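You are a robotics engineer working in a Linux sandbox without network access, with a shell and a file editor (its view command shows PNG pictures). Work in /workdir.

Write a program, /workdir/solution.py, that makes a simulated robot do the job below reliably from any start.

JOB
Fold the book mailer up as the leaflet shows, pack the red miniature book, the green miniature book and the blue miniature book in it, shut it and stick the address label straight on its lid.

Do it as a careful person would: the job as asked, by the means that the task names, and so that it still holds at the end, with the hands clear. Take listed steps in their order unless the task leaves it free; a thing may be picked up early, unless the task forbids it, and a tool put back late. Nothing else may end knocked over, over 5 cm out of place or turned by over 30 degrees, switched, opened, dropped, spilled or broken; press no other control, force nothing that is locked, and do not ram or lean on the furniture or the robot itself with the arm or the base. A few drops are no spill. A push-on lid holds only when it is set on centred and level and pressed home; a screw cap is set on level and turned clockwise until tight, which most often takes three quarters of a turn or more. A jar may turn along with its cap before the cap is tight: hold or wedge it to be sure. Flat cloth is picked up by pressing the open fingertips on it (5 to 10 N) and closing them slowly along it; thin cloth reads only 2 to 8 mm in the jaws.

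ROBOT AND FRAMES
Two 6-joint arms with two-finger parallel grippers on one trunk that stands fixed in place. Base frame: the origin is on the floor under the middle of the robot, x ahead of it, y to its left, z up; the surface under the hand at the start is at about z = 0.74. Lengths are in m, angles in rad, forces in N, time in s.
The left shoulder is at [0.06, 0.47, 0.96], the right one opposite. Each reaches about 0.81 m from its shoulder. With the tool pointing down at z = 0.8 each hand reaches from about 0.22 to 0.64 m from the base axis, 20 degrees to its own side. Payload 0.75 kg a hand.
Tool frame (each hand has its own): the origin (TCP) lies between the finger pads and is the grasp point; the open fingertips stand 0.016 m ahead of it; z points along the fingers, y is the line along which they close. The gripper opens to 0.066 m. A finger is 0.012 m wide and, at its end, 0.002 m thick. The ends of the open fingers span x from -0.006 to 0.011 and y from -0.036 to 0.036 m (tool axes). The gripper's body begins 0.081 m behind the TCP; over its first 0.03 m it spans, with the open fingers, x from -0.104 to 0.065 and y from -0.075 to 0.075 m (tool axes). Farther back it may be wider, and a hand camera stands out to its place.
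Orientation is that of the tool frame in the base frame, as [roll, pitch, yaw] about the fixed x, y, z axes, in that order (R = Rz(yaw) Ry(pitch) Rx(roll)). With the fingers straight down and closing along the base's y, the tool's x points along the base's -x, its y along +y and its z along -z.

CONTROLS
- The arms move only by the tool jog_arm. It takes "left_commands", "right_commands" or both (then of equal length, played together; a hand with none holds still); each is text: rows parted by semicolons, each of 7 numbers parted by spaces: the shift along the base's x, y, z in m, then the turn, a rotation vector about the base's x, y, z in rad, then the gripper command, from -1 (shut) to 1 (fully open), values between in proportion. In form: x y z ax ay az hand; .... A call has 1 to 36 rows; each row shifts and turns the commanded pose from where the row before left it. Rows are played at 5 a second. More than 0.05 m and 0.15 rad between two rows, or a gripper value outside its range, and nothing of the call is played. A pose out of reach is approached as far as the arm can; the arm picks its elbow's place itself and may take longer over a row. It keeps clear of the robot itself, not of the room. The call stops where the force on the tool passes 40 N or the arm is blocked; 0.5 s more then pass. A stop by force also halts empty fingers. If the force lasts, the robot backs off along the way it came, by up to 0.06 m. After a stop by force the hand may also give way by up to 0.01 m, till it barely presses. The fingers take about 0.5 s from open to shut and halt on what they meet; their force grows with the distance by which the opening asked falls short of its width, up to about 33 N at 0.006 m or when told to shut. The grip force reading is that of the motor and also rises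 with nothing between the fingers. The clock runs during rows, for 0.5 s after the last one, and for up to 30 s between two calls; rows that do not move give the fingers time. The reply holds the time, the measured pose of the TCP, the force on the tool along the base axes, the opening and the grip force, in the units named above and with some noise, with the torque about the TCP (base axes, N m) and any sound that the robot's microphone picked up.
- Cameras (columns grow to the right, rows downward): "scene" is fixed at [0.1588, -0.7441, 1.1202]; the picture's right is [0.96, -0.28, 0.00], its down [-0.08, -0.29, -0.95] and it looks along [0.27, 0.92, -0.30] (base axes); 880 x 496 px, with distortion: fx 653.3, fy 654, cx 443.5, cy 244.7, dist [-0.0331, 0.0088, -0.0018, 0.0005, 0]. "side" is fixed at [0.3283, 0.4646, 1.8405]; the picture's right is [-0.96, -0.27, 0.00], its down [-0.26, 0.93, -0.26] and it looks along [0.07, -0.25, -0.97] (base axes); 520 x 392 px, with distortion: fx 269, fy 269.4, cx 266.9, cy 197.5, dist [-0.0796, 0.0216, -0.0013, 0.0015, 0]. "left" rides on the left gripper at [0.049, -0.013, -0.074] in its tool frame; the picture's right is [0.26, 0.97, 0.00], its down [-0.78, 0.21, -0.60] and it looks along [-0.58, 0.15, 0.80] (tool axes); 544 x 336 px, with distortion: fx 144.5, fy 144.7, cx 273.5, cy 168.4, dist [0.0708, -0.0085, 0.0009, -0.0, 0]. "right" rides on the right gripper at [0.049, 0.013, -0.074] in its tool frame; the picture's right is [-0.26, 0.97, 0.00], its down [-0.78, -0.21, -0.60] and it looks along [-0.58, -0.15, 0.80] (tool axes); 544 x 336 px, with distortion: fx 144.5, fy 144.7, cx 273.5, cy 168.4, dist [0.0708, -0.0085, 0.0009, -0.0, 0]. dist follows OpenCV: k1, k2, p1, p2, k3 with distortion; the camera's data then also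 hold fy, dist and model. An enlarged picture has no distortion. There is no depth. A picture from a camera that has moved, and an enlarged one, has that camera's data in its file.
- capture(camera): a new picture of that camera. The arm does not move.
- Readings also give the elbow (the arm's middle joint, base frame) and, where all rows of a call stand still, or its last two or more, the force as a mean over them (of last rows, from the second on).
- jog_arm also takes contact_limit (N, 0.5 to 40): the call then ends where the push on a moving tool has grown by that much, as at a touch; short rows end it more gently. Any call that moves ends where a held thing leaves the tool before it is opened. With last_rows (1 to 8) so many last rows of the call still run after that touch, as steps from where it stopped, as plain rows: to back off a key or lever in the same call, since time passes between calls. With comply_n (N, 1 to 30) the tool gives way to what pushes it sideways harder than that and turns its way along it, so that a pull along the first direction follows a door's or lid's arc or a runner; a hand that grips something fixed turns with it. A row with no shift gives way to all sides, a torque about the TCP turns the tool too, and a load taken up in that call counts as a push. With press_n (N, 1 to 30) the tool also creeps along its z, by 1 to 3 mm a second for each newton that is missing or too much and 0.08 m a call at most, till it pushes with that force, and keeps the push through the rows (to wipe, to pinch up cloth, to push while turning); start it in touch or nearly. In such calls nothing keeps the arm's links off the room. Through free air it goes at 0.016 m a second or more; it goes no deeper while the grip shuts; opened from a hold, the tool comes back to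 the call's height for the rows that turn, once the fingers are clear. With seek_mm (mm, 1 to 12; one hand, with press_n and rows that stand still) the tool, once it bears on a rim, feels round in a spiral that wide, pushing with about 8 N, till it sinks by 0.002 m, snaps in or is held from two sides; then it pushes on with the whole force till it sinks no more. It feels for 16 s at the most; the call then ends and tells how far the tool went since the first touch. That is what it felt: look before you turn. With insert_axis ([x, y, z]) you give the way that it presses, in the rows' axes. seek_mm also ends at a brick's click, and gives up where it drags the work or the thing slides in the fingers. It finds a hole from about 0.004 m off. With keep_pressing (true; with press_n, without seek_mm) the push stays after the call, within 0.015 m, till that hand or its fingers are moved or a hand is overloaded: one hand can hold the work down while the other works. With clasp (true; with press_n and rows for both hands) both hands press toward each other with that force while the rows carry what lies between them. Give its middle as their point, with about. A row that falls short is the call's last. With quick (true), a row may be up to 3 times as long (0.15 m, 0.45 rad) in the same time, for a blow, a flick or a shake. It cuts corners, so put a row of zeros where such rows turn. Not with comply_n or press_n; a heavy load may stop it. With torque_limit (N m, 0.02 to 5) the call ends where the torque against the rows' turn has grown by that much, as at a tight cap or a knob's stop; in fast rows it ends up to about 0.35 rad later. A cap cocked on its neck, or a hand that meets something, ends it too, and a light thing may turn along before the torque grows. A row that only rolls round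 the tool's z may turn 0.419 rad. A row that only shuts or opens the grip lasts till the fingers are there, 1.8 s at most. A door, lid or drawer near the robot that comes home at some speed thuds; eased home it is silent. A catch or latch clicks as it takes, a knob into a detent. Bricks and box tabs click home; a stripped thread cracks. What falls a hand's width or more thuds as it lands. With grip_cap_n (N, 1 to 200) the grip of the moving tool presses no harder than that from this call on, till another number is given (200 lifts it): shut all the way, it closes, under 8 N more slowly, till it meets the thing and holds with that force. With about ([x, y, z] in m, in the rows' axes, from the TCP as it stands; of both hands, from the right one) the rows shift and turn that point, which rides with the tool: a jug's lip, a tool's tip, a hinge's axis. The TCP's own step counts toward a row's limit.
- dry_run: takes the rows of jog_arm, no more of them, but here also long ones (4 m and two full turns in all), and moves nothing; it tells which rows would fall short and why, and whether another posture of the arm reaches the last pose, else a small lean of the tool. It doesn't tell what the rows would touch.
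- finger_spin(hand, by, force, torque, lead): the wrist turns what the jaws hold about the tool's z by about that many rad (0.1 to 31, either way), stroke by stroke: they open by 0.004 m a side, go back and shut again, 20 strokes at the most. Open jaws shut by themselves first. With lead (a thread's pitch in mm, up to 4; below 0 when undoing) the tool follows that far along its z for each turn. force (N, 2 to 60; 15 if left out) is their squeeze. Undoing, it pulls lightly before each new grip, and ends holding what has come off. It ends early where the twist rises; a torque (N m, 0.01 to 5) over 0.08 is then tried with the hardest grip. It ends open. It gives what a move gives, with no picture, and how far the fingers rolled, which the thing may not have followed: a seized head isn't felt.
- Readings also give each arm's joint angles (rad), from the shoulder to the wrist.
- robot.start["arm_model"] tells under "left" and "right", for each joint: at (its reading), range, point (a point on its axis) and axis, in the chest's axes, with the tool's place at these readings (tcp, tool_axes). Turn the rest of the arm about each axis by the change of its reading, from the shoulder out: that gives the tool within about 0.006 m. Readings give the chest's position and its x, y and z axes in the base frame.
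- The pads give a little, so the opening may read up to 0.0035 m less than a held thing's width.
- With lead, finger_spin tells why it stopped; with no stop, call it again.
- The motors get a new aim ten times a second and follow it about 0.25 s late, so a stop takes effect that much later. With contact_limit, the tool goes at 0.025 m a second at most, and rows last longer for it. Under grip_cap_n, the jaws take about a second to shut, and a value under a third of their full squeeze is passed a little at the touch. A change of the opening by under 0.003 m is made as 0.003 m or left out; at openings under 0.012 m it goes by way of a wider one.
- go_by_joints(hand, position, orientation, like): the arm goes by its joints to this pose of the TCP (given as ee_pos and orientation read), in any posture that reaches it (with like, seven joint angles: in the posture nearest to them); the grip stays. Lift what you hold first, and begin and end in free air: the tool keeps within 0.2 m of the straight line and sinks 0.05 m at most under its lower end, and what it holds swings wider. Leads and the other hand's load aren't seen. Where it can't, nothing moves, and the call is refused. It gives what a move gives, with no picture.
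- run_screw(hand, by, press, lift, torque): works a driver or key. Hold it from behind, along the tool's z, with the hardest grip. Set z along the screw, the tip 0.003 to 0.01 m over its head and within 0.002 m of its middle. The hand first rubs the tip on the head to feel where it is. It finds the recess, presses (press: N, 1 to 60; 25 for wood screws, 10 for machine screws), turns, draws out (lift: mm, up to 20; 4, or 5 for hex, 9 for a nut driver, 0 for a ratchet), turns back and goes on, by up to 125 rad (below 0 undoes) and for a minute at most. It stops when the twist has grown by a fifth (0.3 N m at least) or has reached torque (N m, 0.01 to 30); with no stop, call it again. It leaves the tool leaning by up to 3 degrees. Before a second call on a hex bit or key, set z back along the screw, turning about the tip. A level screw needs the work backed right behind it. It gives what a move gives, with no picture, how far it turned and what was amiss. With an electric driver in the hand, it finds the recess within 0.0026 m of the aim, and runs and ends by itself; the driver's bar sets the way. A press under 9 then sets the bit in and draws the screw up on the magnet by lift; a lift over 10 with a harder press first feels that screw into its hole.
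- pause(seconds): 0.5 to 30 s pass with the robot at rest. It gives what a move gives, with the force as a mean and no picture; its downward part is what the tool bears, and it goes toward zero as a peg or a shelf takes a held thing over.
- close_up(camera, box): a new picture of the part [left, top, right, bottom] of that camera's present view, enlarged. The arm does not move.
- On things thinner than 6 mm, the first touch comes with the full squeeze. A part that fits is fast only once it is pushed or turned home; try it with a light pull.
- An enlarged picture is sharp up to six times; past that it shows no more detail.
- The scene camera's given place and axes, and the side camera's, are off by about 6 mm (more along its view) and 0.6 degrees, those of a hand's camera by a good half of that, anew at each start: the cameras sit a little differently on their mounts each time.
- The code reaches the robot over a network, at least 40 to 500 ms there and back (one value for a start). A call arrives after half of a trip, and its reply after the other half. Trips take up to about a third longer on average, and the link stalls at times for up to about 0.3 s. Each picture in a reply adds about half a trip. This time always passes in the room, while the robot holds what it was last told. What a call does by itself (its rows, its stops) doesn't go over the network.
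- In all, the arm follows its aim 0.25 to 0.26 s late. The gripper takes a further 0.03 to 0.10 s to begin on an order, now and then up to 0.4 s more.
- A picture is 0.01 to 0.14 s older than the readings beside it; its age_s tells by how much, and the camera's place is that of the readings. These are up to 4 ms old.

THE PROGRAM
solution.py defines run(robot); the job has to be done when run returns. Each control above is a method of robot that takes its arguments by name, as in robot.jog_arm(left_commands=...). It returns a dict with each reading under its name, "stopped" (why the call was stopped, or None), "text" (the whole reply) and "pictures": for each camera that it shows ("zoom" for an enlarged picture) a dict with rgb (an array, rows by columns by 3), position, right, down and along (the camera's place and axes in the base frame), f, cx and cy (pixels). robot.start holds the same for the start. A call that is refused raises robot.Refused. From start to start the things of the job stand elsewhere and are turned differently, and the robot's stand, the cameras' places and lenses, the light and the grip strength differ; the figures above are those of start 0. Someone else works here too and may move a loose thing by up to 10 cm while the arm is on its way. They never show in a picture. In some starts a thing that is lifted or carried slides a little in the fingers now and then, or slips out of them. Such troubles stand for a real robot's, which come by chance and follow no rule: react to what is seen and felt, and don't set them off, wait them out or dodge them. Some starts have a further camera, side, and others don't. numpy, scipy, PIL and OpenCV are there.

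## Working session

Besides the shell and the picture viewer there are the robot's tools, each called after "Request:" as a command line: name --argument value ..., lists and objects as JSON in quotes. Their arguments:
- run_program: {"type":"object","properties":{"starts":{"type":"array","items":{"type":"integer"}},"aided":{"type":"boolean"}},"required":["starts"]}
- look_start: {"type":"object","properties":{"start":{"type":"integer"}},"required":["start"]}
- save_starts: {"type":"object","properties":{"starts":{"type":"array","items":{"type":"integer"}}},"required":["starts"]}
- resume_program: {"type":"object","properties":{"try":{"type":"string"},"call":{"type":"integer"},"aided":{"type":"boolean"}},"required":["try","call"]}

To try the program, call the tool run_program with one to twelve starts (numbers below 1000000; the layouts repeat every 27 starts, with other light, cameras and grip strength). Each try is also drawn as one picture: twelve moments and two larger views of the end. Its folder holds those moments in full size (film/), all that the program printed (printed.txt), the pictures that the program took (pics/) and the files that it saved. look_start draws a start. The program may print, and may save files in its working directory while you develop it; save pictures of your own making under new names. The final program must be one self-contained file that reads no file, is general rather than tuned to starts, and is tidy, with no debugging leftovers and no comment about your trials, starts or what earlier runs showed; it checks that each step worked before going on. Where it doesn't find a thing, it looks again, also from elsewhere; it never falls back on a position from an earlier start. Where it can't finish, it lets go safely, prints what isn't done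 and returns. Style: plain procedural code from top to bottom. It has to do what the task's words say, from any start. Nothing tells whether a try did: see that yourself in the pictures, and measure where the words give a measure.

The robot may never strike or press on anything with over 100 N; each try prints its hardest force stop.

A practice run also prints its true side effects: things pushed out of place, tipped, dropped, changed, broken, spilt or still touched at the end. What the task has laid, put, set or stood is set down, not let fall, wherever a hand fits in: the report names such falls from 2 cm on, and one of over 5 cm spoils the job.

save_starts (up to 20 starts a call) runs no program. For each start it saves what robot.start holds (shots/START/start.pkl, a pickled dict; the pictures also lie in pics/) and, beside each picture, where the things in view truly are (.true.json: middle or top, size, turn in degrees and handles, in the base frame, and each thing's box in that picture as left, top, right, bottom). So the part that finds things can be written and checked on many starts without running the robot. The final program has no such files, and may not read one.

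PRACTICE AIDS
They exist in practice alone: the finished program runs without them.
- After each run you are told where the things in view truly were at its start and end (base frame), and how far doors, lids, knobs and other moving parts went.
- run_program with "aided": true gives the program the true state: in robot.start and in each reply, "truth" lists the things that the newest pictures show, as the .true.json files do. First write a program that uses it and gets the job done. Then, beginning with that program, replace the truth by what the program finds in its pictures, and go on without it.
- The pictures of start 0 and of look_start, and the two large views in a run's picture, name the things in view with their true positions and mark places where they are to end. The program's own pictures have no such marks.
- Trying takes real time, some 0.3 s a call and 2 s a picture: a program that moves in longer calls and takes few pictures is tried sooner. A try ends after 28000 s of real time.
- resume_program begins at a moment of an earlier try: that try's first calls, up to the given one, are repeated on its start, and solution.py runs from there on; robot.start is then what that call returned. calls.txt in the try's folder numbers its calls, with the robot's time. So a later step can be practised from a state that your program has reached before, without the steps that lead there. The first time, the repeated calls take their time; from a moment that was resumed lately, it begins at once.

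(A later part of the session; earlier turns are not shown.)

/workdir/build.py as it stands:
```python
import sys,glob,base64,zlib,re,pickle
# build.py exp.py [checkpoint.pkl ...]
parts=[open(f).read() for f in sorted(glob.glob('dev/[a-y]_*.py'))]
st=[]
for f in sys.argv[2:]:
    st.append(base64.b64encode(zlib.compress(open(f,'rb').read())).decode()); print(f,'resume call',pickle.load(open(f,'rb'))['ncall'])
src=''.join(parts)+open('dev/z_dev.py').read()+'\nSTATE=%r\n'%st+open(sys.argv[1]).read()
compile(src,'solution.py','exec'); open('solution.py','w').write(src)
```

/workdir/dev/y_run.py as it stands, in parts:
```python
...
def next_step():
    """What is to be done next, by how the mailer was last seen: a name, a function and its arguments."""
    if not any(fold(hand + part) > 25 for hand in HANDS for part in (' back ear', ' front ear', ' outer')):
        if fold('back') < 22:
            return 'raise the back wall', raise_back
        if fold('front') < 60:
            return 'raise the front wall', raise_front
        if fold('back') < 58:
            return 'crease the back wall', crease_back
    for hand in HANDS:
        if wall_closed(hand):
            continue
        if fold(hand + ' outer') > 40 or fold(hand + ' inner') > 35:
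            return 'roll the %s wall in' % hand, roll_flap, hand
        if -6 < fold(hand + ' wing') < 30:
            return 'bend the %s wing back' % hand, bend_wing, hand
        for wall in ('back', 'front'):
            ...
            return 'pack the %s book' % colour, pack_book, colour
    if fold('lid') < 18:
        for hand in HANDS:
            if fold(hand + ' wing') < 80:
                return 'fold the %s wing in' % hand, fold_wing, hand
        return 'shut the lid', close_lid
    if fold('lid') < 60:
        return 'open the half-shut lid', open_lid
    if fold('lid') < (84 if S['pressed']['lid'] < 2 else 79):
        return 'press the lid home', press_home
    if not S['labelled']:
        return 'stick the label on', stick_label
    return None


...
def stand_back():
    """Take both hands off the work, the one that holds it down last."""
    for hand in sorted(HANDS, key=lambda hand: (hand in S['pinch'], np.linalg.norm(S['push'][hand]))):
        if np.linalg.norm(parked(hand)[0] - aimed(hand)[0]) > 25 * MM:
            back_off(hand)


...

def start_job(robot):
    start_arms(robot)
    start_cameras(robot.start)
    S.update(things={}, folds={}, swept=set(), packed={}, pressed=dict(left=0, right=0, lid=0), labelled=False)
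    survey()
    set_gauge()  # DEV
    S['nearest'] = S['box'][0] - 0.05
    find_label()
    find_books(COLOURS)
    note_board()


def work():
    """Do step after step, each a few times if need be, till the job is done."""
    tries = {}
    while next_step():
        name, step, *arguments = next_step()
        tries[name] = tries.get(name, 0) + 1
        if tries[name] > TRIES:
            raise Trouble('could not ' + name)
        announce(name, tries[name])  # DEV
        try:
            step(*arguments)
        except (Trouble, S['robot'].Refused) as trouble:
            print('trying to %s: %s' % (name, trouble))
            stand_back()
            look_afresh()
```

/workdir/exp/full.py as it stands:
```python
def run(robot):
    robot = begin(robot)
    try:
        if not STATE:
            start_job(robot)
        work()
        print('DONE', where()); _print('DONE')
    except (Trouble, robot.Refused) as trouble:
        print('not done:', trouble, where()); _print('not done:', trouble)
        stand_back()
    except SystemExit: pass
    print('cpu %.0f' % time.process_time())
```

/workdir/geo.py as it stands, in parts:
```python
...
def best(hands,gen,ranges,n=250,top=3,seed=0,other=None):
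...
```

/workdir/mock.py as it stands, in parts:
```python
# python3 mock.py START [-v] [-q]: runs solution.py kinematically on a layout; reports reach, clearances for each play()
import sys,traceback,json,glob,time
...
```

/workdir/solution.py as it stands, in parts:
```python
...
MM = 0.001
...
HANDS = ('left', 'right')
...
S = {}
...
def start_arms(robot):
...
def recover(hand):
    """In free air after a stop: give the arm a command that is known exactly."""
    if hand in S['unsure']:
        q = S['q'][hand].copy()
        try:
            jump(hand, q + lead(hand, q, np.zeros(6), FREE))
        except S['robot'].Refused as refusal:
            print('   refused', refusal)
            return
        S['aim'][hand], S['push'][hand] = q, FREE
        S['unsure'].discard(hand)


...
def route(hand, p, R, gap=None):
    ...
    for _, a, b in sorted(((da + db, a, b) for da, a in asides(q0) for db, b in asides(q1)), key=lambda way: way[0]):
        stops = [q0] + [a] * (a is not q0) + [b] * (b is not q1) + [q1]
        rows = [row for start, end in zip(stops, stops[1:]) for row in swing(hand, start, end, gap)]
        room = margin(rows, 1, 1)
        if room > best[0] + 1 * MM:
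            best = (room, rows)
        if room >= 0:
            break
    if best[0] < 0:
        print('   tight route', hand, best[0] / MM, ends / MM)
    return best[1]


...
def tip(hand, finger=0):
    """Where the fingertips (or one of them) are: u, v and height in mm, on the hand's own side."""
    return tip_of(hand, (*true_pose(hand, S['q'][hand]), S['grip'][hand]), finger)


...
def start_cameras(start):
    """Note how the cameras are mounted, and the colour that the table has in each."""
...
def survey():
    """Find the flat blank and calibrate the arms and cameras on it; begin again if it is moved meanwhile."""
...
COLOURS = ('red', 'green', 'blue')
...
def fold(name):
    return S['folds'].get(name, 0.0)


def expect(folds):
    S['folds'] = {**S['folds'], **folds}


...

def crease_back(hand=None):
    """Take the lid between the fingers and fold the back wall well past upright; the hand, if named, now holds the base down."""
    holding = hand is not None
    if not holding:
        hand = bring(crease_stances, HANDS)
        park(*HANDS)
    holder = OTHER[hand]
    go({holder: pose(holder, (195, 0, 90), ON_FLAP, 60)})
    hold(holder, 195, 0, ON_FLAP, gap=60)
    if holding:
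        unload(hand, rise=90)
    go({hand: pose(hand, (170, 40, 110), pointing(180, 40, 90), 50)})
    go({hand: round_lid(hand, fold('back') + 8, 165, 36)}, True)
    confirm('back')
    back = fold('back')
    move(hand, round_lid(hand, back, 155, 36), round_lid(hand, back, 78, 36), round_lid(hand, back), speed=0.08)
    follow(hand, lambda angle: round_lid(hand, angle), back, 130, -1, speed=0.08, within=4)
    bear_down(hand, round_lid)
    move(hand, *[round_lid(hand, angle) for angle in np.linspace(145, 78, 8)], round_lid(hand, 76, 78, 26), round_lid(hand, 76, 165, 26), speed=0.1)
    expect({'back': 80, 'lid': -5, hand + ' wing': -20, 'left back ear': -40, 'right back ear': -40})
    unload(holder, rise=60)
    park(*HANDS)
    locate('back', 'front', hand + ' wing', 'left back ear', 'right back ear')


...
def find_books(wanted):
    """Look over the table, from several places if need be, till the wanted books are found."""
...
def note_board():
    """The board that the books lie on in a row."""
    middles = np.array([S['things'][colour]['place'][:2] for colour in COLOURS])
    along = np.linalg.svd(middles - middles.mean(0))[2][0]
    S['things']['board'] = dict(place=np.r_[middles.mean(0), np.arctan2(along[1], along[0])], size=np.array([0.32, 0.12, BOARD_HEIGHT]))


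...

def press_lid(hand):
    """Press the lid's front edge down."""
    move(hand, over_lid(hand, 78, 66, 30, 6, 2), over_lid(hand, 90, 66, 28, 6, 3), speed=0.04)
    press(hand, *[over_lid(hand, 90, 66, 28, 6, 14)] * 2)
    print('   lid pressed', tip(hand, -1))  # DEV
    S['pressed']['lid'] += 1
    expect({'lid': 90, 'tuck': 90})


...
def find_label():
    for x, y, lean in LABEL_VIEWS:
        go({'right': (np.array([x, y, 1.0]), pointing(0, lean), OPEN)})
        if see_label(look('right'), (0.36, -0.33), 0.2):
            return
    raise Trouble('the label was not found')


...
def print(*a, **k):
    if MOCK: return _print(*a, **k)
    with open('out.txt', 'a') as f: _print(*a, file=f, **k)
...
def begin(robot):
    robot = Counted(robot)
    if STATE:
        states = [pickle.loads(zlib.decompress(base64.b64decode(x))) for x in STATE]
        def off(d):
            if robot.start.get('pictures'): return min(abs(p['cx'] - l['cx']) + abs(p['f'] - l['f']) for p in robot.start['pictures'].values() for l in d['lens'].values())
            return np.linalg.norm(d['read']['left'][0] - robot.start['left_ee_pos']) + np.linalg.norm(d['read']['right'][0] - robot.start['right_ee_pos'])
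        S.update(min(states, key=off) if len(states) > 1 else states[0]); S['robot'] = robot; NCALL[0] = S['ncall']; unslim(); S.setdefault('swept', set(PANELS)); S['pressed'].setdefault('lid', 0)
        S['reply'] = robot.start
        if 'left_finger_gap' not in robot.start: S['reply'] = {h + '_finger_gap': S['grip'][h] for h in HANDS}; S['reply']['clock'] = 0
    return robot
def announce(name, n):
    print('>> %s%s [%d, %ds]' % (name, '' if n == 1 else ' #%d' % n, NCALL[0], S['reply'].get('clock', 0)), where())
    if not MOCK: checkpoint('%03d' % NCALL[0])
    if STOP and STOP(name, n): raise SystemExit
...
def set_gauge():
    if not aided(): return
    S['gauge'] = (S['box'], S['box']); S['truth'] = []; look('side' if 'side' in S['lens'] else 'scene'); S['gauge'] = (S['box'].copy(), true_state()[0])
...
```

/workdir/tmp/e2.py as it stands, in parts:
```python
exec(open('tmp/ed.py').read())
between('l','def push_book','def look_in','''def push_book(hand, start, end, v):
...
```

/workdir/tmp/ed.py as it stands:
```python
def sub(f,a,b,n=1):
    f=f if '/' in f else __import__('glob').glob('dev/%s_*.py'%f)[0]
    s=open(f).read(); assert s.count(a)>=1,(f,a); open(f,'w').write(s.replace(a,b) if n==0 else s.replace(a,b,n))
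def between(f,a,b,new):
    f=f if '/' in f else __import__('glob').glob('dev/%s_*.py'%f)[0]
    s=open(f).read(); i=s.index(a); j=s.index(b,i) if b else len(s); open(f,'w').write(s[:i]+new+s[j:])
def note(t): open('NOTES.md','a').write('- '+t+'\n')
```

```bash
cd /workdir && cat dev/g_find.py; grep -n "DEV" dev/[a-y]*.py | wc -l
```

```text
# ---------------------------------------------------------------- finding the mailer, however it is folded

NAMES = list(PANELS)
FOLD_RANGE = {'base': (0, 60), 'back': (0, 100), 'front': (0, 100), 'lid': (-20, 93), 'wing': (-24, 113), 'outer': (0, 92)}
TUCK_REST = 55
FOLD_SPREAD = 1.2
VIEW_SPREAD = np.r_[[0.5 * MM] * 3, np.radians([0.14] * 3)]


def distance(a, b):
    """How far the mailer's parts travel between two places."""
    return np.linalg.norm((a - b)[..., :2], axis=-1) + 0.13 * np.abs((a - b)[..., 2])


def make_view(pic, doubt=1):
    """A picture made ready for fitting the mailer to it."""
    mark_card(pic)
    height, width = pic['card'].shape
    p, R = camera_pose(pic)
    xy = np.stack(np.meshgrid(np.arange(3, width, 7), np.arange(3, height, 7)), -1).reshape(-1, 2)
    depth = arm_depth(pic)
    grain = 2 * MM * pic['f'] / max(np.linalg.norm(box_frame()[0] - p), 0.2)
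    slopes = [cv2.Sobel(image, cv2.CV_32F, *order) / 8 for image in (pic['light'] / 0.05, pic['card'] / 0.3) for order in ((1, 0), (0, 1))]
    tensor = [cv2.GaussianBlur(slopes[a] * slopes[b] + slopes[a + 2] * slopes[b + 2], (0, 0), max(grain, 1.2)) for a, b in ((0, 0), (0, 1), (1, 1))]
    return dict(pic=pic, p=p, R=R, doubt=doubt, depth=depth, grain=max(grain, 1.5), tensor=tensor, rays=rays(pic, xy),
                card=pic['card'][xy[:, 1], xy[:, 0]], arms=depth[xy[:, 1], xy[:, 0]])


def placed_frames(place, folds):
    """The panels' rotations and shifts in the base frame."""
    o, B = box_frame(place)
    R, t = map(np.array, zip(*panel_frames(folds).values()))
    return B @ R, t @ B.T + o


def cast(frames, origin, directions):
    """For each ray, the distance to the first panel that it meets (9 for none), and that panel."""
    R, t = frames
    start, d = np.einsum('kji,kj->ki', R, origin - t), directions @ R
    reach = -start[:, None, 2] / (d[..., 2] + 1e-12)
    cells = np.clip((start[:, None, :2] + reach[..., None] * d[..., :2]) / MM + 300.5, 0, 600).astype(int)
    reach = np.where((CHART[cells[..., 1], cells[..., 0]] == np.arange(len(R))[:, None]) & (reach > 0), reach, 9)
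    return reach.min(0), reach.argmin(0)


def seen_edges(view, frames):
    """The panels' edges that the camera would see: points, panels, pixels, normals, and which lie against the room."""
    pic, p, R = view['pic'], view['p'], view['R']
    axes = frames[0][EDGE_PANEL]
    points, out = (axes @ EDGE[..., None])[..., 0] + frames[1][EDGE_PANEL], (axes @ EDGE_OUT[..., None])[..., 0]
    distance = np.linalg.norm(points - p, axis=1)
    ray, face = (points - p) / distance[:, None], axes[..., 2]
    aside = unit(cross(cross(out, face), ray))
    aside *= np.sign((aside * out).sum(1))[:, None]
    x = pixels(pic, ray @ R)
    keep = np.flatnonzero((np.abs((ray * face).sum(1)) > 0.12) & (ray @ R[:, 2] > 0.4) & (distance > 0.03)
                          & (sample(view['depth'], x) > distance))
    points, ray, aside, face, distance = points[keep], ray[keep], aside[keep], face[keep], distance[keep]
    inside = cast(frames, p, unit(points - MM * aside - p))[0]
    outside, beyond = cast(frames, p, unit(points + 3.5 * MM * aside - p))
    outline = outside == 9
    apart = (outside > distance + 8 * MM) & (EDGE_BEYOND[keep] < 0) & (beyond != EDGE_PANEL[keep])
    seen = (inside > distance - 7 * MM) & (outline | apart)
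    points = points + outline[:, None] * HALF * face * np.sign((face * aside).sum(1))[:, None]
    c = (points[seen] - p) @ R
    x = pixels(pic, c)
    across = unit(pixels(pic, c + cross(aside, ray)[seen] @ R * MM) - x + 1e-9)[:, ::-1] * [-1, 1]
    across *= np.sign(((pixels(pic, c + aside[seen] @ R * MM) - x) * across).sum(1))[:, None]
    return points[seen], EDGE_PANEL[keep][seen], x, across, outline[seen]


def likeness(views, place, folds, edges=True):
    """How well the mailer so placed and folded covers card and no table, with its edges on those of the pictures."""
    frames, score = placed_frames(place, folds), 0.0
    for view in views:
        covered = cast(frames, view['p'], view['rays'] @ view['R'].T)[0] < view['arms']
        card = view['card'][covered]
        score += np.minimum(card, 0.6 * card).sum() * 49 / (2 * view['grain']) ** 2
        if edges:
            _, _, x, across, _ = seen_edges(view, frames)
            a, b, c = [sample(image, x, np.nan) for image in view['tensor']]
            strength = a * across[:, 0] ** 2 + 2 * b * across[:, 0] * across[:, 1] + c * across[:, 1] ** 2
            score += np.nansum(2 * strength / (strength + a + c - strength + 0.5) - 0.8)
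    return score


def shift_search(views, place, folds, steps):
    """Shift and turn the mailer while that makes it match the pictures better; place and score."""
    best = likeness(views, place, folds, False)
    for step in steps:
        moves = [sign * step * MM * np.array(way) for way in ((1, 0, 0), (0, 1, 0), (0, 0, 8)) for sign in (1, -1)]
        for _ in range(8):
            scores = [likeness(views, place + m, folds, False) for m in moves]
            if max(scores) <= best + 1:
                break
            best, place = max(scores), place + moves[np.argmax(scores)]
    return place, best


def fold_range(name):
    return FOLD_RANGE.get(name.split()[-1], (-48, 113 if name in S['swept'] else 10))


def fold_search(views, place, folds, name):
    """The folds with one crease set to the angle that matches the pictures best; a slight doubt keeps what was expected."""
    angles = np.arange(*fold_range(name), 4.0)
    tries = [{name: angle} for angle in angles]
    if name == 'lid' and 'tuck' in S['swept']:
        tries = [{name: angle, 'tuck': TUCK_REST} for angle in angles] + [{name: angle, 'tuck': 176 - angle} for angle in angles[angles > 58]]
    if name.endswith('outer'):
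        top, inner = name.replace('outer', 'top'), name.replace('outer', 'inner')
        tries += [{name: a, top: b, inner: c} for a, b, c in [(0, 0, 0), (90, 90, 90)] + [
            (a, b, c) for a in range(25, 90, 8) for b, c in ((10, 0), (30, 0), (45, 10), (40, 25), (50, 45))]]

    def merit(trial):
        change = sum(abs(angle - folds.get(crease, 0.0)) for crease, angle in trial.items())
        return likeness(views, place, {**folds, **trial}) - min(12, change / 3)

    return {**folds, **max([{name: folds.get(name, 0.0)}] + tries, key=merit)}


def edge_fit(views, place, folds, loose, spans, within=20 * MM):
    """Draw the mailer's edges onto those of the pictures: place, folds, and how much of its outline was found there."""
    spread = np.r_[within, within, 8 * within, [np.radians(15 if name in loose else 0.01 if name == 'base' else FOLD_SPREAD) for name in NAMES],
                   np.concatenate([VIEW_SPREAD * view['doubt'] for view in views])]
    start = np.r_[place, np.radians([folds.get(name, 0.0) for name in NAMES]), np.zeros(6 * len(views))]
    x, count = start.copy(), 3 + len(NAMES)
    for span in spans:
        frames = placed_frames(x[:3], dict(zip(NAMES, np.degrees(x[3:count]))))
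        hinges = (frames[0] @ np.array([panel['axis'] for panel in PANELS.values()])[..., None])[..., 0]
        pivots = (frames[0] @ np.array([panel['pivot'] for panel in PANELS.values()])[..., None])[..., 0] + frames[1]
        parts = []
        for k, view in enumerate(views):
            own = slice(count + 6 * k, count + 6 * k + 6)
            pic, p, R = view['pic'], view['p'] + x[own][:3], turn(x[own][3:]) @ view['R']
            points, panels, xy, across, outline = seen_edges({**view, 'p': p, 'R': R}, frames)
            reach = int(np.ceil(span * view['grain'] / 2))
            light = edge_profile(pic['light'], xy, across, reach + 0.5)
            card = edge_profile(pic['card'], xy, across, reach + 3)
            step = np.nan_to_num(np.abs(light[:, 2:] - light[:, :-2]) * 100 * (np.minimum(card[:, 12:], card[:, :-12]) > -0.3))
            near = np.exp(-0.5 * np.linspace(-1, 1, step.shape[1]) ** 2)
            miss, strength = strongest(np.where(outline[:, None], outline_drop(pic, xy, across, reach), step) * near, reach)
            told = outline & (np.abs(card[:, [2 * reach, 2 * reach + 12]]).min(1) > 0.3)
            slope = np.stack([((pixels(pic, (points + e - p) @ R) - xy) * across).sum(1) / 1e-5 for e in np.eye(3) * 1e-5], 1)
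            J = np.zeros((len(points), len(x)))
            J[:, :2], J[:, 2] = slope[:, :2], cross(points - [*x[:2], 0], slope)[:, 2]
            J[:, 3:count] = (cross(points[:, None] - pivots, slope[:, None]) * hinges).sum(2) * CARRIES[:, panels].T
            J[:, own] = -np.c_[slope, cross(points - p, slope)]
            scale = np.maximum(np.linalg.norm(slope, axis=1) * MM, 0.7)
            parts.append((J / scale[:, None], miss / scale, (strength > 2) * np.where(outline, 0.5, 0.15), told))
        J, miss, weight, told = map(np.concatenate, zip(*parts))
        step = np.zeros(len(x))
        for part in (1, 0.7, 0.5, 0.4, 0.3):
            w = weight / (1 + ((miss - J @ step) / max(span * part, 1.5)) ** 2) ** 2
            step = np.linalg.solve((J.T * w) @ J + np.diag(spread ** -2), (J.T * w) @ miss - (x - start) / spread ** 2)
        x += step
    found = int((told & (w > 0.12)).sum())
    folds = dict(zip(NAMES, np.degrees(x[3:count])))
    return x[:3], {**folds, **{name: np.clip(folds[name], *fold_range(name)) for name in loose}}, found, found / max(told.sum(), 1)


def fit_mailer(views, place, folds, loose):
    """Place and folds that match the pictures, starting from a guess; also how many outline points agree, and their share."""
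    place = shift_search(views, place, folds, (12, 6, 3))[0]
    if loose:
        place = edge_fit(views, place, folds, (), (10, 6, 4))[0]
    for _ in range(2):
        before = folds
        for name in loose:
            folds = fold_search(views, place, folds, name)
        if all(abs(folds[name] - before.get(name, 0)) < 10 for name in loose):
            break
        place = edge_fit(views, shift_search(views, place, folds, (6, 3))[0], folds, (), (8, 5))[0]
    return edge_fit(views, place, folds, loose, (10, 7, 5, 4, 3))


def fit_in_place(views, place, folds, loose):
    """The fit for a mailer that has stayed where it was."""
    for name in loose:
        folds = fold_search(views, place, folds, name)
    return edge_fit(views, place, folds, loose, (10, 7, 5, 4, 3), 2 * MM)


def search_mailer(views, place, folds, loose):
    """The best fit from guesses all round a place."""
    steps = np.arange(-0.125, 0.13, 0.025)
    guesses = place + np.stack(np.meshgrid(steps, steps, np.radians([-22, 0, 22])), -1).reshape(-1, 3)
    best = np.argsort([-likeness(views, guess, folds, False) for guess in guesses])[:3]
    return max((fit_mailer(views, guess, folds, loose) for guess in guesses[best]), key=lambda fit: likeness(views, *fit[:2]))


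def agrees(fit, share):
    return fit[2] >= 15 and fit[3] >= share


def best_fit(views, place, folds, loose, untouched, held):
    """The mailer's fit; one that the robot has not moved is taken to be in place unless it fits clearly better elsewhere."""
    staying = fit_in_place(views, place, folds, loose) if untouched else None
    if untouched and held:
        return staying
    fit = fit_mailer(views, place, folds, loose)
    if not (agrees(fit, 0.45) and fit[2] >= 30 or held):
        fit = max(fit, search_mailer(views, place, folds, loose), key=lambda fit: likeness(views, *fit[:2]))
    return staying if untouched and (distance(place, fit[0]) < 8 * MM or fit[2] * fit[3] < 1.3 * staying[2] * staying[3]) else fit
20
```

```bash
cd /workdir && grep -h -E "lid pressed" runs/09[4-9]_start*/out.txt runs/10*_start*/out.txt | tr -s ' ' | tr '\n' ';'; echo; grep -h -E "close_lid m|press_home m|stick_label m" runs/102_start*/out.txt | sed 's/.*\(close_lid\|press_home\|stick_label\)/\1/' | cut -c1-60 | tr '\n' ';'; echo; for s in 54 56 57 58 62 64 65 67 68; do echo -n "$s: "; grep -E "^>>.*#|trying" runs/102_start$s/out.txt | cut -c1-60 | tr '\n' ';'; echo; done
```

```text
 lid pressed [ 22.9 -19.7 62.5]; lid pressed [ 22. -19.2 62.3]; lid pressed [ 26.4 -27.4 47.3]; lid pressed [ 20.5 -19.6 62. ]; lid pressed [ 23.1 -15.2 68.2]; lid pressed [ 21.6 -13. 76.5]; lid pressed [ 23.3 -18. 62.6]; lid pressed [ 22. -18.7 62.4]; lid pressed [ 24.3 -14.7 62.6]; lid pressed [ 19.9 -13.4 75.4]; lid pressed [ 19.4 -13.4 76.2]; lid pressed [ 23.4 -12.8 68.7]; lid pressed [ 22.2 -13.8 68.9]; lid pressed [ 23.6 -16.1 68.8]; lid pressed [ 23.2 -16.3 68.6]; lid pressed [ 23.1 -18.6 62.7]; lid pressed [ 21.6 -19.9 63.1]; lid pressed [ 24.3 -18.1 62.6]; lid pressed [ 20.5 -20.8 63.4]; lid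 pressed [ 22.3 -17.6 62.7]; lid pressed [ 23.1 -17.1 63.1]; lid pressed [ 23.9 -17.8 62.9]; lid pressed [ 22.6 -17.5 61.9]; lid pressed [ 23.1 -18.6 61.8]; lid pressed [ 23.7 -18.1 62.6];
close_lid m[1,-3,1] n351 s0.71 L85 | e[0,-1,0] ;stick_label m[-1,0,0] n347 s0.72 L86 | e[-1,-2,0] ;close_lid m[3,2,-1] n391 s0.73 L85 | e[1,-1,0] ;stick_label m[0,0,0] n395 s0.75 L85 | e[0,-1,0] ;close_lid m[0,4,-1] n348 s0.75 L85 | e[1,-1,0] ;stick_label m[0,0,0] n392 s0.70 L86 | e[1,-1,0] ;close_lid m[-1,-3,0] n338 s0.72 L86 | e[-1,-3,0] ;stick_label m[0,-1,0] n335 s0.71 L86 | e[-1,-3,0] ;close_lid m[0,2,1] n435 s0.78 L85 | e[-1,-1,0] ;stick_label m[0,0,0] n437 s0.81 L85 | e[0,-1,0] ;close_lid m[0,-3,1] n405 s0.79 L85 | e[0,-1,0] ;stick_label m[0,-1,0] n396 s0.76 L85 | e[0,-1,0] ;close_lid m[1,-1,0] n338 s0.62 L86 | e[0,-1,0] ;stick_label m[0,-1,0] n345 s0.64 L86 | e[0,-1,0] ;close_lid m[0,-3,0] n432 s0.82 L85 | e[1,-1,0] ;stick_label m[0,0,0] n427 s0.78 L85 | e[0,-2,0] ;close_lid m[2,-1,0] n333 s0.73 L86 | e[1,-2,0] ;stick_label m[0,-1,0] n334 s0.71 L86 | e[0,-2,0] ;
54: trying to pack the red book: the book is not in the hand;>> pack the red book #2 [368, 643s] 357,108,-90 B89 F89 LW-2;
56: 
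57: 
58: 
62: 
64: 
65: trying to pack the blue book: the book is not in the hand;>> pack the blue book #2 [424, 698s] 383,96,-89 B86 F90 LW-1;
67: 
68: 
```

```bash
cd /workdir && python3 - <<'EOF'
exec(open('tmp/ed.py').read())
sub('y',"""        if fold('back') < 58:
""","""        if fold('back') < 58 or S['pressed']['back'] < 3 and not back_creased():
""")
sub('y',"pressed=dict(left=0, right=0, lid=0)","pressed=dict(left=0, right=0, back=0, lid=0)")
sub('j',"""def crease_back(hand=None):""",'''def back_creased():
    """Whether the back wall has been folded so far that it stays nearly upright; that also bends its ears back."""
    return fold('back') > 76 and fold('left back ear') + fold('right back ear') < -32


def crease_back(hand=None):''')
sub('j',"""    expect({'back': 80, 'lid': -5,""","""    S['pressed']['back'] += 1
    expect({'back': 80, 'lid': -5,""")
sub('m',"""    S['pressed']['lid'] += 1
""","""    S['pressed']['lid'] += int(tip(hand, -1)[2] < 66)
""")
sub('m','''    """Press the lid's front edge down."""''','''    """Press the lid's front edge down; that counts only where the finger gets down to the rim."""''')
sub('z',"S['pressed'].setdefault('lid', 0)","S['pressed'].setdefault('lid', 0); S['pressed'].setdefault('back', 1)")
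between('y','def start_job(robot):','def work():','''def start_job(robot):
    S.clear()
    S.update(things={}, folds={}, swept=set(), packed={}, pressed=dict(left=0, right=0, back=0, lid=0), labelled=False)
    start_arms(robot)
    start_cameras(robot.start)
    survey()
    set_gauge()  # DEV
    S['nearest'] = S['box'][0] - 0.05
    find_label()
    find_books(COLOURS)
    note_board()


''')
open('dev/y_run.py','a').write('''

def not_done():
    """What is left of the job, in words."""
    parts = [('fold the mailer up', all(map(wall_closed, HANDS))), *[('pack the %s book' % colour, colour in S['packed']) for colour in COLOURS],
             ('shut the lid', lid_shut()), ('stick the label on', S['labelled'])]
    return ', '.join(part for part, done in parts if not done)


def run(robot):
    try:
        start_job(robot)
        work()
        print('done: the mailer is folded, packed, shut and labelled')
    except Exception as trouble:
        print('giving up:', trouble)
        if 'nearest' in S:
            stand_back()
        print('not done:', not_done())
''')
sub('y',"""    if fold('lid') < (84 if S['pressed']['lid'] < 2 else 79):
""","""    if not lid_shut():
""")
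sub('m',"def press_lid(hand):","""def lid_shut():
    return fold('lid') >= (84 if S['pressed']['lid'] < 2 else 79)


def press_lid(hand):""")
sub('y',"""        announce(name, tries[name])  # DEV
""","""        announce(name, tries[name])  # DEV
        print(name)  # TIDY
""")
sub('d',"""    if best[0] < 0:
        print('   tight route', hand, best[0] / MM, ends / MM)
""","""    if best[0] < 0: print('   tight route', hand, best[0] / MM, ends / MM)  # DEV
""")
sub('b',"""        except S['robot'].Refused as refusal:
            print('   refused', refusal)
            return""","""        except S['robot'].Refused:
            print('   refused')  # DEV
            return""")
note('05:50 added crease retry (back_creased), lid press counted by height, real run() in y_run.py; tidy.py builds the final file (drops # DEV lines)')
EOF
sed -i "s|^parts=\[open(f).read() for f in sorted(glob.glob('dev/\[a-y\]_\*.py'))\]|parts=[re.sub(r'.*# TIDY\\\\n','',open(f).read()) for f in sorted(glob.glob('dev/[a-y]_*.py'))]|" build.py; head -4 build.py
cat > tidy.py <<'EOF'
import glob,re
src=open('dev/doc.txt').read()+''.join(open(f).read() for f in sorted(glob.glob('dev/[a-y]_*.py')))
src=re.sub(r'.*# DEV\n','',src).replace('  # TIDY','')
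compile(src,'solution.py','exec'); open('solution.py','w').write(src); print(len(src.split('\n')),'lines')
EOF
cat > dev/doc.txt <<'EOF'
"""Fold the book mailer up, pack three books in it, shut it and stick the address label on its lid.

The arms and their cameras are first calibrated on the flat blank. From then on a hinged model of the mailer is fitted
to the hand cameras' pictures before and after each step, and the next step is chosen by the folds that are seen.
"""
EOF
grep -n "mock\|import" mock.py | head -20; python3 -m pyflakes --version 2>/dev/null
```

```text
import sys,glob,base64,zlib,re,pickle
# build.py exp.py [checkpoint.pkl ...]
parts=[re.sub(r'.*# TIDY\n','',open(f).read()) for f in sorted(glob.glob('dev/[a-y]_*.py'))]
st=[]
1:# python3 mock.py START [-v] [-q]: runs solution.py kinematically on a layout; reports reach, clearances for each play()
2:import sys,traceback,json,glob,time
3:G={'__name__':'sol'}; exec(compile(open(__import__('os').environ.get('SOL','solution.py')).read(),'solution.py','exec'),G); exec(open('geo.py').read(),G); globals().update(G)
```

```bash
cd /workdir && python3 build.py exp/full.py && python3 mock.py 9 -c 2>&1 | grep -E "^>>|trying|DONE|not done|Error" | cut -c1-100 | tail -30
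```

```text
>> raise the back wall [3, 7s] 350,75,-122 
>> raise the front wall [29, 69s] 360,50,-100 B35 LW9
>> fold the left back ear in [80, 180s] 400,60,-90 B80 F92 LBE-40 LFE-40 LW-20 L-5 RBE-40 RFE-40
>> fold the left front ear in [93, 215s] 360,20,-105 B84 F90 LBE100 LFE-40 LW-20 L-5 RBE-40 RFE-40
>> raise the left wall [98, 228s] 360,20,-105 B84 F90 LBE100 LFE100 LW-20 L-5 RBE-40 RFE-40
>> roll the left wall in [105, 250s] 360,20,-105 B84 F90 LBE100 LFE100 LO50 LT26 LW-20 L-5 RBE-40 RF
>> bend the right wing back [127, 297s] 340,60,-85 B90 F90 LW-20 RBE-40 RFE-40
>> fold the right back ear in [134, 327s] 340,60,-85 B90 F90 LW-20 RBE-40 RFE-40 RW-17
>> fold the right front ear in [142, 349s] 410,170,-95 B90 F90 LW-20 RBE100 RFE-40 RW-17
>> raise the right wall [147, 364s] 410,170,-95 B90 F90 LW-20 RBE100 RFE100 RW-17
>> roll the right wall in [154, 385s] 410,170,-95 B90 F90 LW-20 RBE100 RFE100 RO50 RT26 RW-17
>> pack the red book [176, 433s] 370,100,-90 B90 F90 LW-20 RW-17
>> pack the green book [192, 471s] 370,100,-90 B90 F90 LW-20 RW-17
>> pack the blue book [208, 514s] 370,100,-90 B90 F90 LW-20 RW-17
>> fold the left wing in [222, 546s] 370,100,-90 B90 F90 LW-20 RW-17
>> fold the right wing in [234, 585s] 370,100,-90 B90 F90 LW102 RW-17
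>> shut the lid [245, 620s] 370,100,-90 B90 F90 LW102 RW102
>> stick the label on [282, 706s] 370,100,-90 B90 F90 LW90 L90 RW90 T90
DONE 370,100,-90 B90 F90 LW90 L90 RW90 T90
DONE
```

Request:
run_program --starts '[63,93,69,70,71,72,73,74,75,76,77,78]' --aided true

```text
start 63: the program ran to its end; ended at 702 s after 443 calls; force stops 0; side effects: none; picture: runs/104_start63/film.png
truly, at the start (base frame, m): book mailer middle [0.35, 0.075, 0.741], turned -123.0 degrees; miniature book middle [0.506, 0.328, 0.76], turned -40.0 degrees; book mailer inside top [0.353, 0.073, 0.743], turned -123.0 degrees; miniature book middle [0.571, 0.415, 0.76], turned -37.0 degrees; miniature book middle [0.636, 0.501, 0.76], turned -34.0 degrees; address label middle [0.396, -0.253, 0.815], turned -104.0 degrees; book mailer left inner wall middle [0.46, 0.247, 0.741], turned to -0.0 degrees (shut 90.0, open 0.0); book mailer left front ear middle [0.347, 0.222, 0.741], turned to -0.0 degrees (shut 90.0, open 0.0); book mailer right outer wall middle [0.278, -0.039, 0.741], turned to -0.0 degrees (shut 90.0, open 0.0); book mailer left wall top middle [0.441, 0.219, 0.741], turned to -0.0 degrees (shut 90.0, open 0.0); book mailer right wall top middle [0.259, -0.068, 0.741], turned to -0.0 degrees (shut 90.0, open 0.0); book mailer right back ear middle [0.353, -0.072, 0.741], turned to 0.0 degrees (shut 90.0, open 0.0); book mailer right front ear middle [0.215, 0.016, 0.741], turned to -0.0 degrees (shut 90.0, open 0.0); book mailer right inner wall middle [0.241, -0.097, 0.741], turned to -0.0 degrees (shut 90.0, open 0.0); book mailer left outer wall middle [0.423, 0.189, 0.741], turned to -0.0 degrees (shut 90.0, open 0.0); book board middle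 [0.571, 0.415, 0.746], turned -37.0 degrees
truly, at the end (base frame, m): book mailer middle [0.383, 0.065, 0.741], turned -74.0 degrees; miniature book middle [0.506, 0.328, 0.76], turned -40.0 degrees; book mailer inside top [0.387, 0.066, 0.743], turned -74.0 degrees; miniature book middle [0.571, 0.415, 0.76], turned -37.0 degrees; miniature book middle [0.636, 0.501, 0.76], turned -34.0 degrees; address label middle [0.396, -0.253, 0.815], turned -104.0 degrees; book mailer left lid wing middle [0.414, 0.193, 0.853], turned to -7.1 degrees (shut 90.0, open 0.0); book mailer right lid wing middle [0.476, -0.028, 0.854], turned to -0.0 degrees (shut 90.0, open 0.0); book mailer left wall top middle [0.343, 0.203, 0.793], turned to 39.1 degrees (shut 90.0, open 0.0); book mailer left inner wall middle [0.351, 0.176, 0.807], turned to 71.4 degrees (shut 90.0, open 0.0); book mailer left outer wall middle [0.349, 0.184, 0.766], turned to 49.5 degrees (shut 90.0, open 0.0); book mailer left front ear middle [0.328, 0.153, 0.772], turned to 89.4 degrees (shut 90.0, open 0.0); book mailer right inner wall middle [0.44, -0.131, 0.743], turned to 0.2 degrees (shut 90.0, open 0.0); book mailer left back ear middle [0.386, 0.169, 0.774], turned to 89.9 degrees (shut 90.0, open 0.0); book mailer right front ear middle [0.353, -0.067, 0.772], turned to -38.1 degrees (shut 90.0, open 0.0); label feeder middle [0.438, -0.264, 0.777], turned -104.0 degrees
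truly, parts that move: book mailer left inner wall turns from 90 (shut) to 0 (open) degrees: -0 at the start, -0 to 120.1 on the way, 71.4 at the end; book mailer left front ear turns from 90 (shut) to 0 (open) degrees: -0 at the start, -74.3 to 172 on the way, 89.4 at the end; book mailer right outer wall turns from 90 (shut) to 0 (open) degrees: -0 at the start, -0 to 4.2 on the way, 0.8 at the end; book mailer left wall top turns from 90 (shut) to 0 (open) degrees: -0 at the start, -0 to 72.1 on the way, 39.1 at the end; book mailer right wall top turns from 90 (shut) to 0 (open) degrees: -0 at the start, -0.4 to 0.2 on the way, -0.3 at the end; book mailer right back ear turns from 90 (shut) to 0 (open) degrees: 0 at the start, -54.5 to 0.1 on the way, -22.4 at the end; book mailer right front ear turns from 90 (shut) to 0 (open) degrees: -0 at the start, -74.3 to -0 on the way, -38.1 at the end; book mailer right inner wall turns from 90 (shut) to 0 (open) degrees: -0 at the start, -0 to 0.4 on the way, 0.2 at the end
not done: could not roll the left wall in

start 93: the program ran to its end; ended at 1268 s after 636 calls; force stops 1, the hardest at 40 N; side effects: none; picture: runs/104_start93/film.png
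truly, at the start (base frame, m): book mailer middle [0.306, -0.028, 0.741], turned -104.0 degrees; miniature book middle [0.358, 0.368, 0.76], turned -66.0 degrees; book mailer inside top [0.31, -0.029, 0.743], turned -104.0 degrees; miniature book middle [0.453, 0.418, 0.76], turned -63.0 degrees; miniature book middle [0.549, 0.467, 0.76], turned -60.0 degrees; address label middle [0.257, -0.362, 0.815], turned -73.0 degrees; book board middle [0.453, 0.418, 0.746], turned -63.0 degrees; book mailer front wall middle [0.226, -0.008, 0.741], turned to 0.0 degrees (shut 90.0, open 0.0); book mailer back wall middle [0.387, -0.048, 0.741], turned to -0.0 degrees (shut 90.0, open 0.0); book mailer left front ear middle [0.257, 0.11, 0.741], turned to -0.0 degrees (shut 90.0, open 0.0); book mailer left outer wall middle [0.339, 0.103, 0.741], turned to -0.0 degrees (shut 90.0, open 0.0); book mailer right front ear middle [0.198, -0.128, 0.741], turned to -0.0 degrees (shut 90.0, open 0.0); book mailer left inner wall middle [0.355, 0.169, 0.741], turned to -0.0 degrees (shut 90.0, open 0.0); book mailer right outer wall middle [0.274, -0.159, 0.741], turned to -0.0 degrees (shut 90.0, open 0.0); book mailer left back ear middle [0.415, 0.071, 0.741], turned to 0.0 degrees (shut 90.0, open 0.0); book mailer left wall top middle [0.347, 0.136, 0.741], turned to -0.0 degrees (shut 90.0, open 0.0)
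truly, at the end (base frame, m): book mailer middle [0.411, 0.06, 0.741], turned -91.0 degrees; miniature book middle [0.414, -0.001, 0.751], turned 90.0 degrees; miniature book middle [0.414, 0.116, 0.751], turned 87.0 degrees; miniature book middle [0.41, 0.059, 0.751], turned 90.0 degrees; address label middle [0.401, 0.059, 0.803], turned -88.0 degrees; book mailer right wall top middle [0.41, -0.041, 0.804], turned to 93.0 degrees (shut 90.0, open 0.0); book mailer left wall top middle [0.412, 0.16, 0.804], turned to 93.3 degrees (shut 90.0, open 0.0); book mailer right outer wall middle [0.41, -0.044, 0.773], turned to 89.6 degrees (shut 90.0, open 0.0); book mailer right front ear middle [0.381, -0.04, 0.772], turned to 89.4 degrees (shut 90.0, open 0.0); book mailer right lid wing middle [0.411, -0.033, 0.779], turned to 89.5 degrees (shut 90.0, open 0.0); book mailer right inner wall middle [0.41, -0.037, 0.773], turned to 86.4 degrees (shut 90.0, open 0.0); book mailer left outer wall middle [0.412, 0.163, 0.773], turned to 89.6 degrees (shut 90.0, open 0.0); book mailer left lid wing middle [0.413, 0.152, 0.779], turned to 89.1 degrees (shut 90.0, open 0.0); book mailer left front ear middle [0.382, 0.16, 0.772], turned to 89.6 degrees (shut 90.0, open 0.0); book mailer left inner wall middle [0.412, 0.156, 0.773], turned to 86.0 degrees (shut 90.0, open 0.0); book mailer right back ear middle [0.438, -0.041, 0.771], turned to 89.5 degrees (shut 90.0, open 0.0)
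truly, parts that move: book mailer front wall turns from 90 (shut) to 0 (open) degrees: 0 at the start, 0 to 159.8 on the way, 89.2 at the end; book mailer back wall turns from 90 (shut) to 0 (open) degrees: -0 at the start, -0 to 91.2 on the way, 91.2 at the end; book mailer left front ear turns from 90 (shut) to 0 (open) degrees: -0 at the start, -73.7 to 172 on the way, 89.6 at the end; book mailer left outer wall turns from 90 (shut) to 0 (open) degrees: -0 at the start, -0 to 90.7 on the way, 89.6 at the end; book mailer right front ear turns from 90 (shut) to 0 (open) degrees: -0 at the start, -73.7 to 172 on the way, 89.4 at the end; book mailer left inner wall turns from 90 (shut) to 0 (open) degrees: -0 at the start, -0.2 to 119.1 on the way, 86 at the end; book mailer right outer wall turns from 90 (shut) to 0 (open) degrees: -0 at the start, -0.4 to 90.5 on the way, 89.6 at the end; book mailer left back ear turns from 90 (shut) to 0 (open) degrees: 0 at the start, -36.8 to 172 on the way, 89.5 at the end
DONE

start 69: the program ran to its end; ended at 1045 s after 641 calls; force stops 0; side effects: none; picture: runs/104_start69/film.png
truly, at the start (base frame, m): book mailer middle [0.338, 0.037, 0.741], turned -91.0 degrees; miniature book middle [0.586, 0.341, 0.76], turned 4.0 degrees; book mailer inside top [0.342, 0.036, 0.743], turned -91.0 degrees; miniature book middle [0.572, 0.448, 0.76], turned 7.0 degrees; miniature book middle [0.559, 0.555, 0.76], turned 10.0 degrees; address label middle [0.358, -0.263, 0.815], turned -94.0 degrees; book board middle [0.572, 0.448, 0.746], turned 7.0 degrees; book mailer left inner wall middle [0.34, 0.24, 0.741], turned to -0.0 degrees (shut 90.0, open 0.0); book mailer left wall top middle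 [0.34, 0.206, 0.741], turned to -0.0 degrees (shut 90.0, open 0.0); book mailer front wall middle [0.256, 0.037, 0.741], turned to 0.0 degrees (shut 90.0, open 0.0); book mailer right front ear middle [0.256, -0.085, 0.741], turned to -0.0 degrees (shut 90.0, open 0.0); book mailer left outer wall middle [0.34, 0.172, 0.741], turned to -0.0 degrees (shut 90.0, open 0.0); book mailer right outer wall middle [0.337, -0.098, 0.741], turned to -0.0 degrees (shut 90.0, open 0.0); book mailer left back ear middle [0.421, 0.158, 0.741], turned to 0.0 degrees (shut 90.0, open 0.0); book mailer right wall top middle [0.337, -0.133, 0.741], turned to -0.0 degrees (shut 90.0, open 0.0); book mailer back wall middle [0.422, 0.036, 0.741], turned to -0.0 degrees (shut 90.0, open 0.0)
truly, at the end (base frame, m): book mailer middle [0.373, 0.113, 0.741], turned -91.0 degrees; miniature book middle [0.375, 0.053, 0.751], turned -90.0 degrees; book mailer inside top [0.377, 0.113, 0.743], turned -91.0 degrees; miniature book middle [0.375, 0.173, 0.751], turned -91.0 degrees; miniature book middle [0.372, 0.117, 0.751], turned -91.0 degrees; address label middle [0.368, 0.105, 0.804], turned -91.0 degrees; book mailer left wall top middle [0.376, 0.213, 0.804], turned to 94.2 degrees (shut 90.0, open 0.0); book mailer right wall top middle [0.371, 0.013, 0.805], turned to 86.5 degrees (shut 90.0, open 0.0); book mailer left outer wall middle [0.376, 0.217, 0.773], turned to 89.6 degrees (shut 90.0, open 0.0); book mailer left lid wing middle [0.377, 0.205, 0.779], turned to 90.0 degrees (shut 90.0, open 0.0); book mailer left front ear middle [0.346, 0.214, 0.772], turned to 89.4 degrees (shut 90.0, open 0.0); book mailer left inner wall middle [0.376, 0.209, 0.773], turned to 85.1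 degrees (shut 90.0, open 0.0); book mailer right outer wall middle [0.371, 0.01, 0.773], turned to 89.6 degrees (shut 90.0, open 0.0); book mailer right front ear middle [0.342, 0.014, 0.772], turned to 89.4 degrees (shut 90.0, open 0.0); book mailer right lid wing middle [0.373, 0.021, 0.779], turned to 89.1 degrees (shut 90.0, open 0.0); book mailer right inner wall middle [0.371, 0.017, 0.774], turned to 92.8 degrees (shut 90.0, open 0.0)
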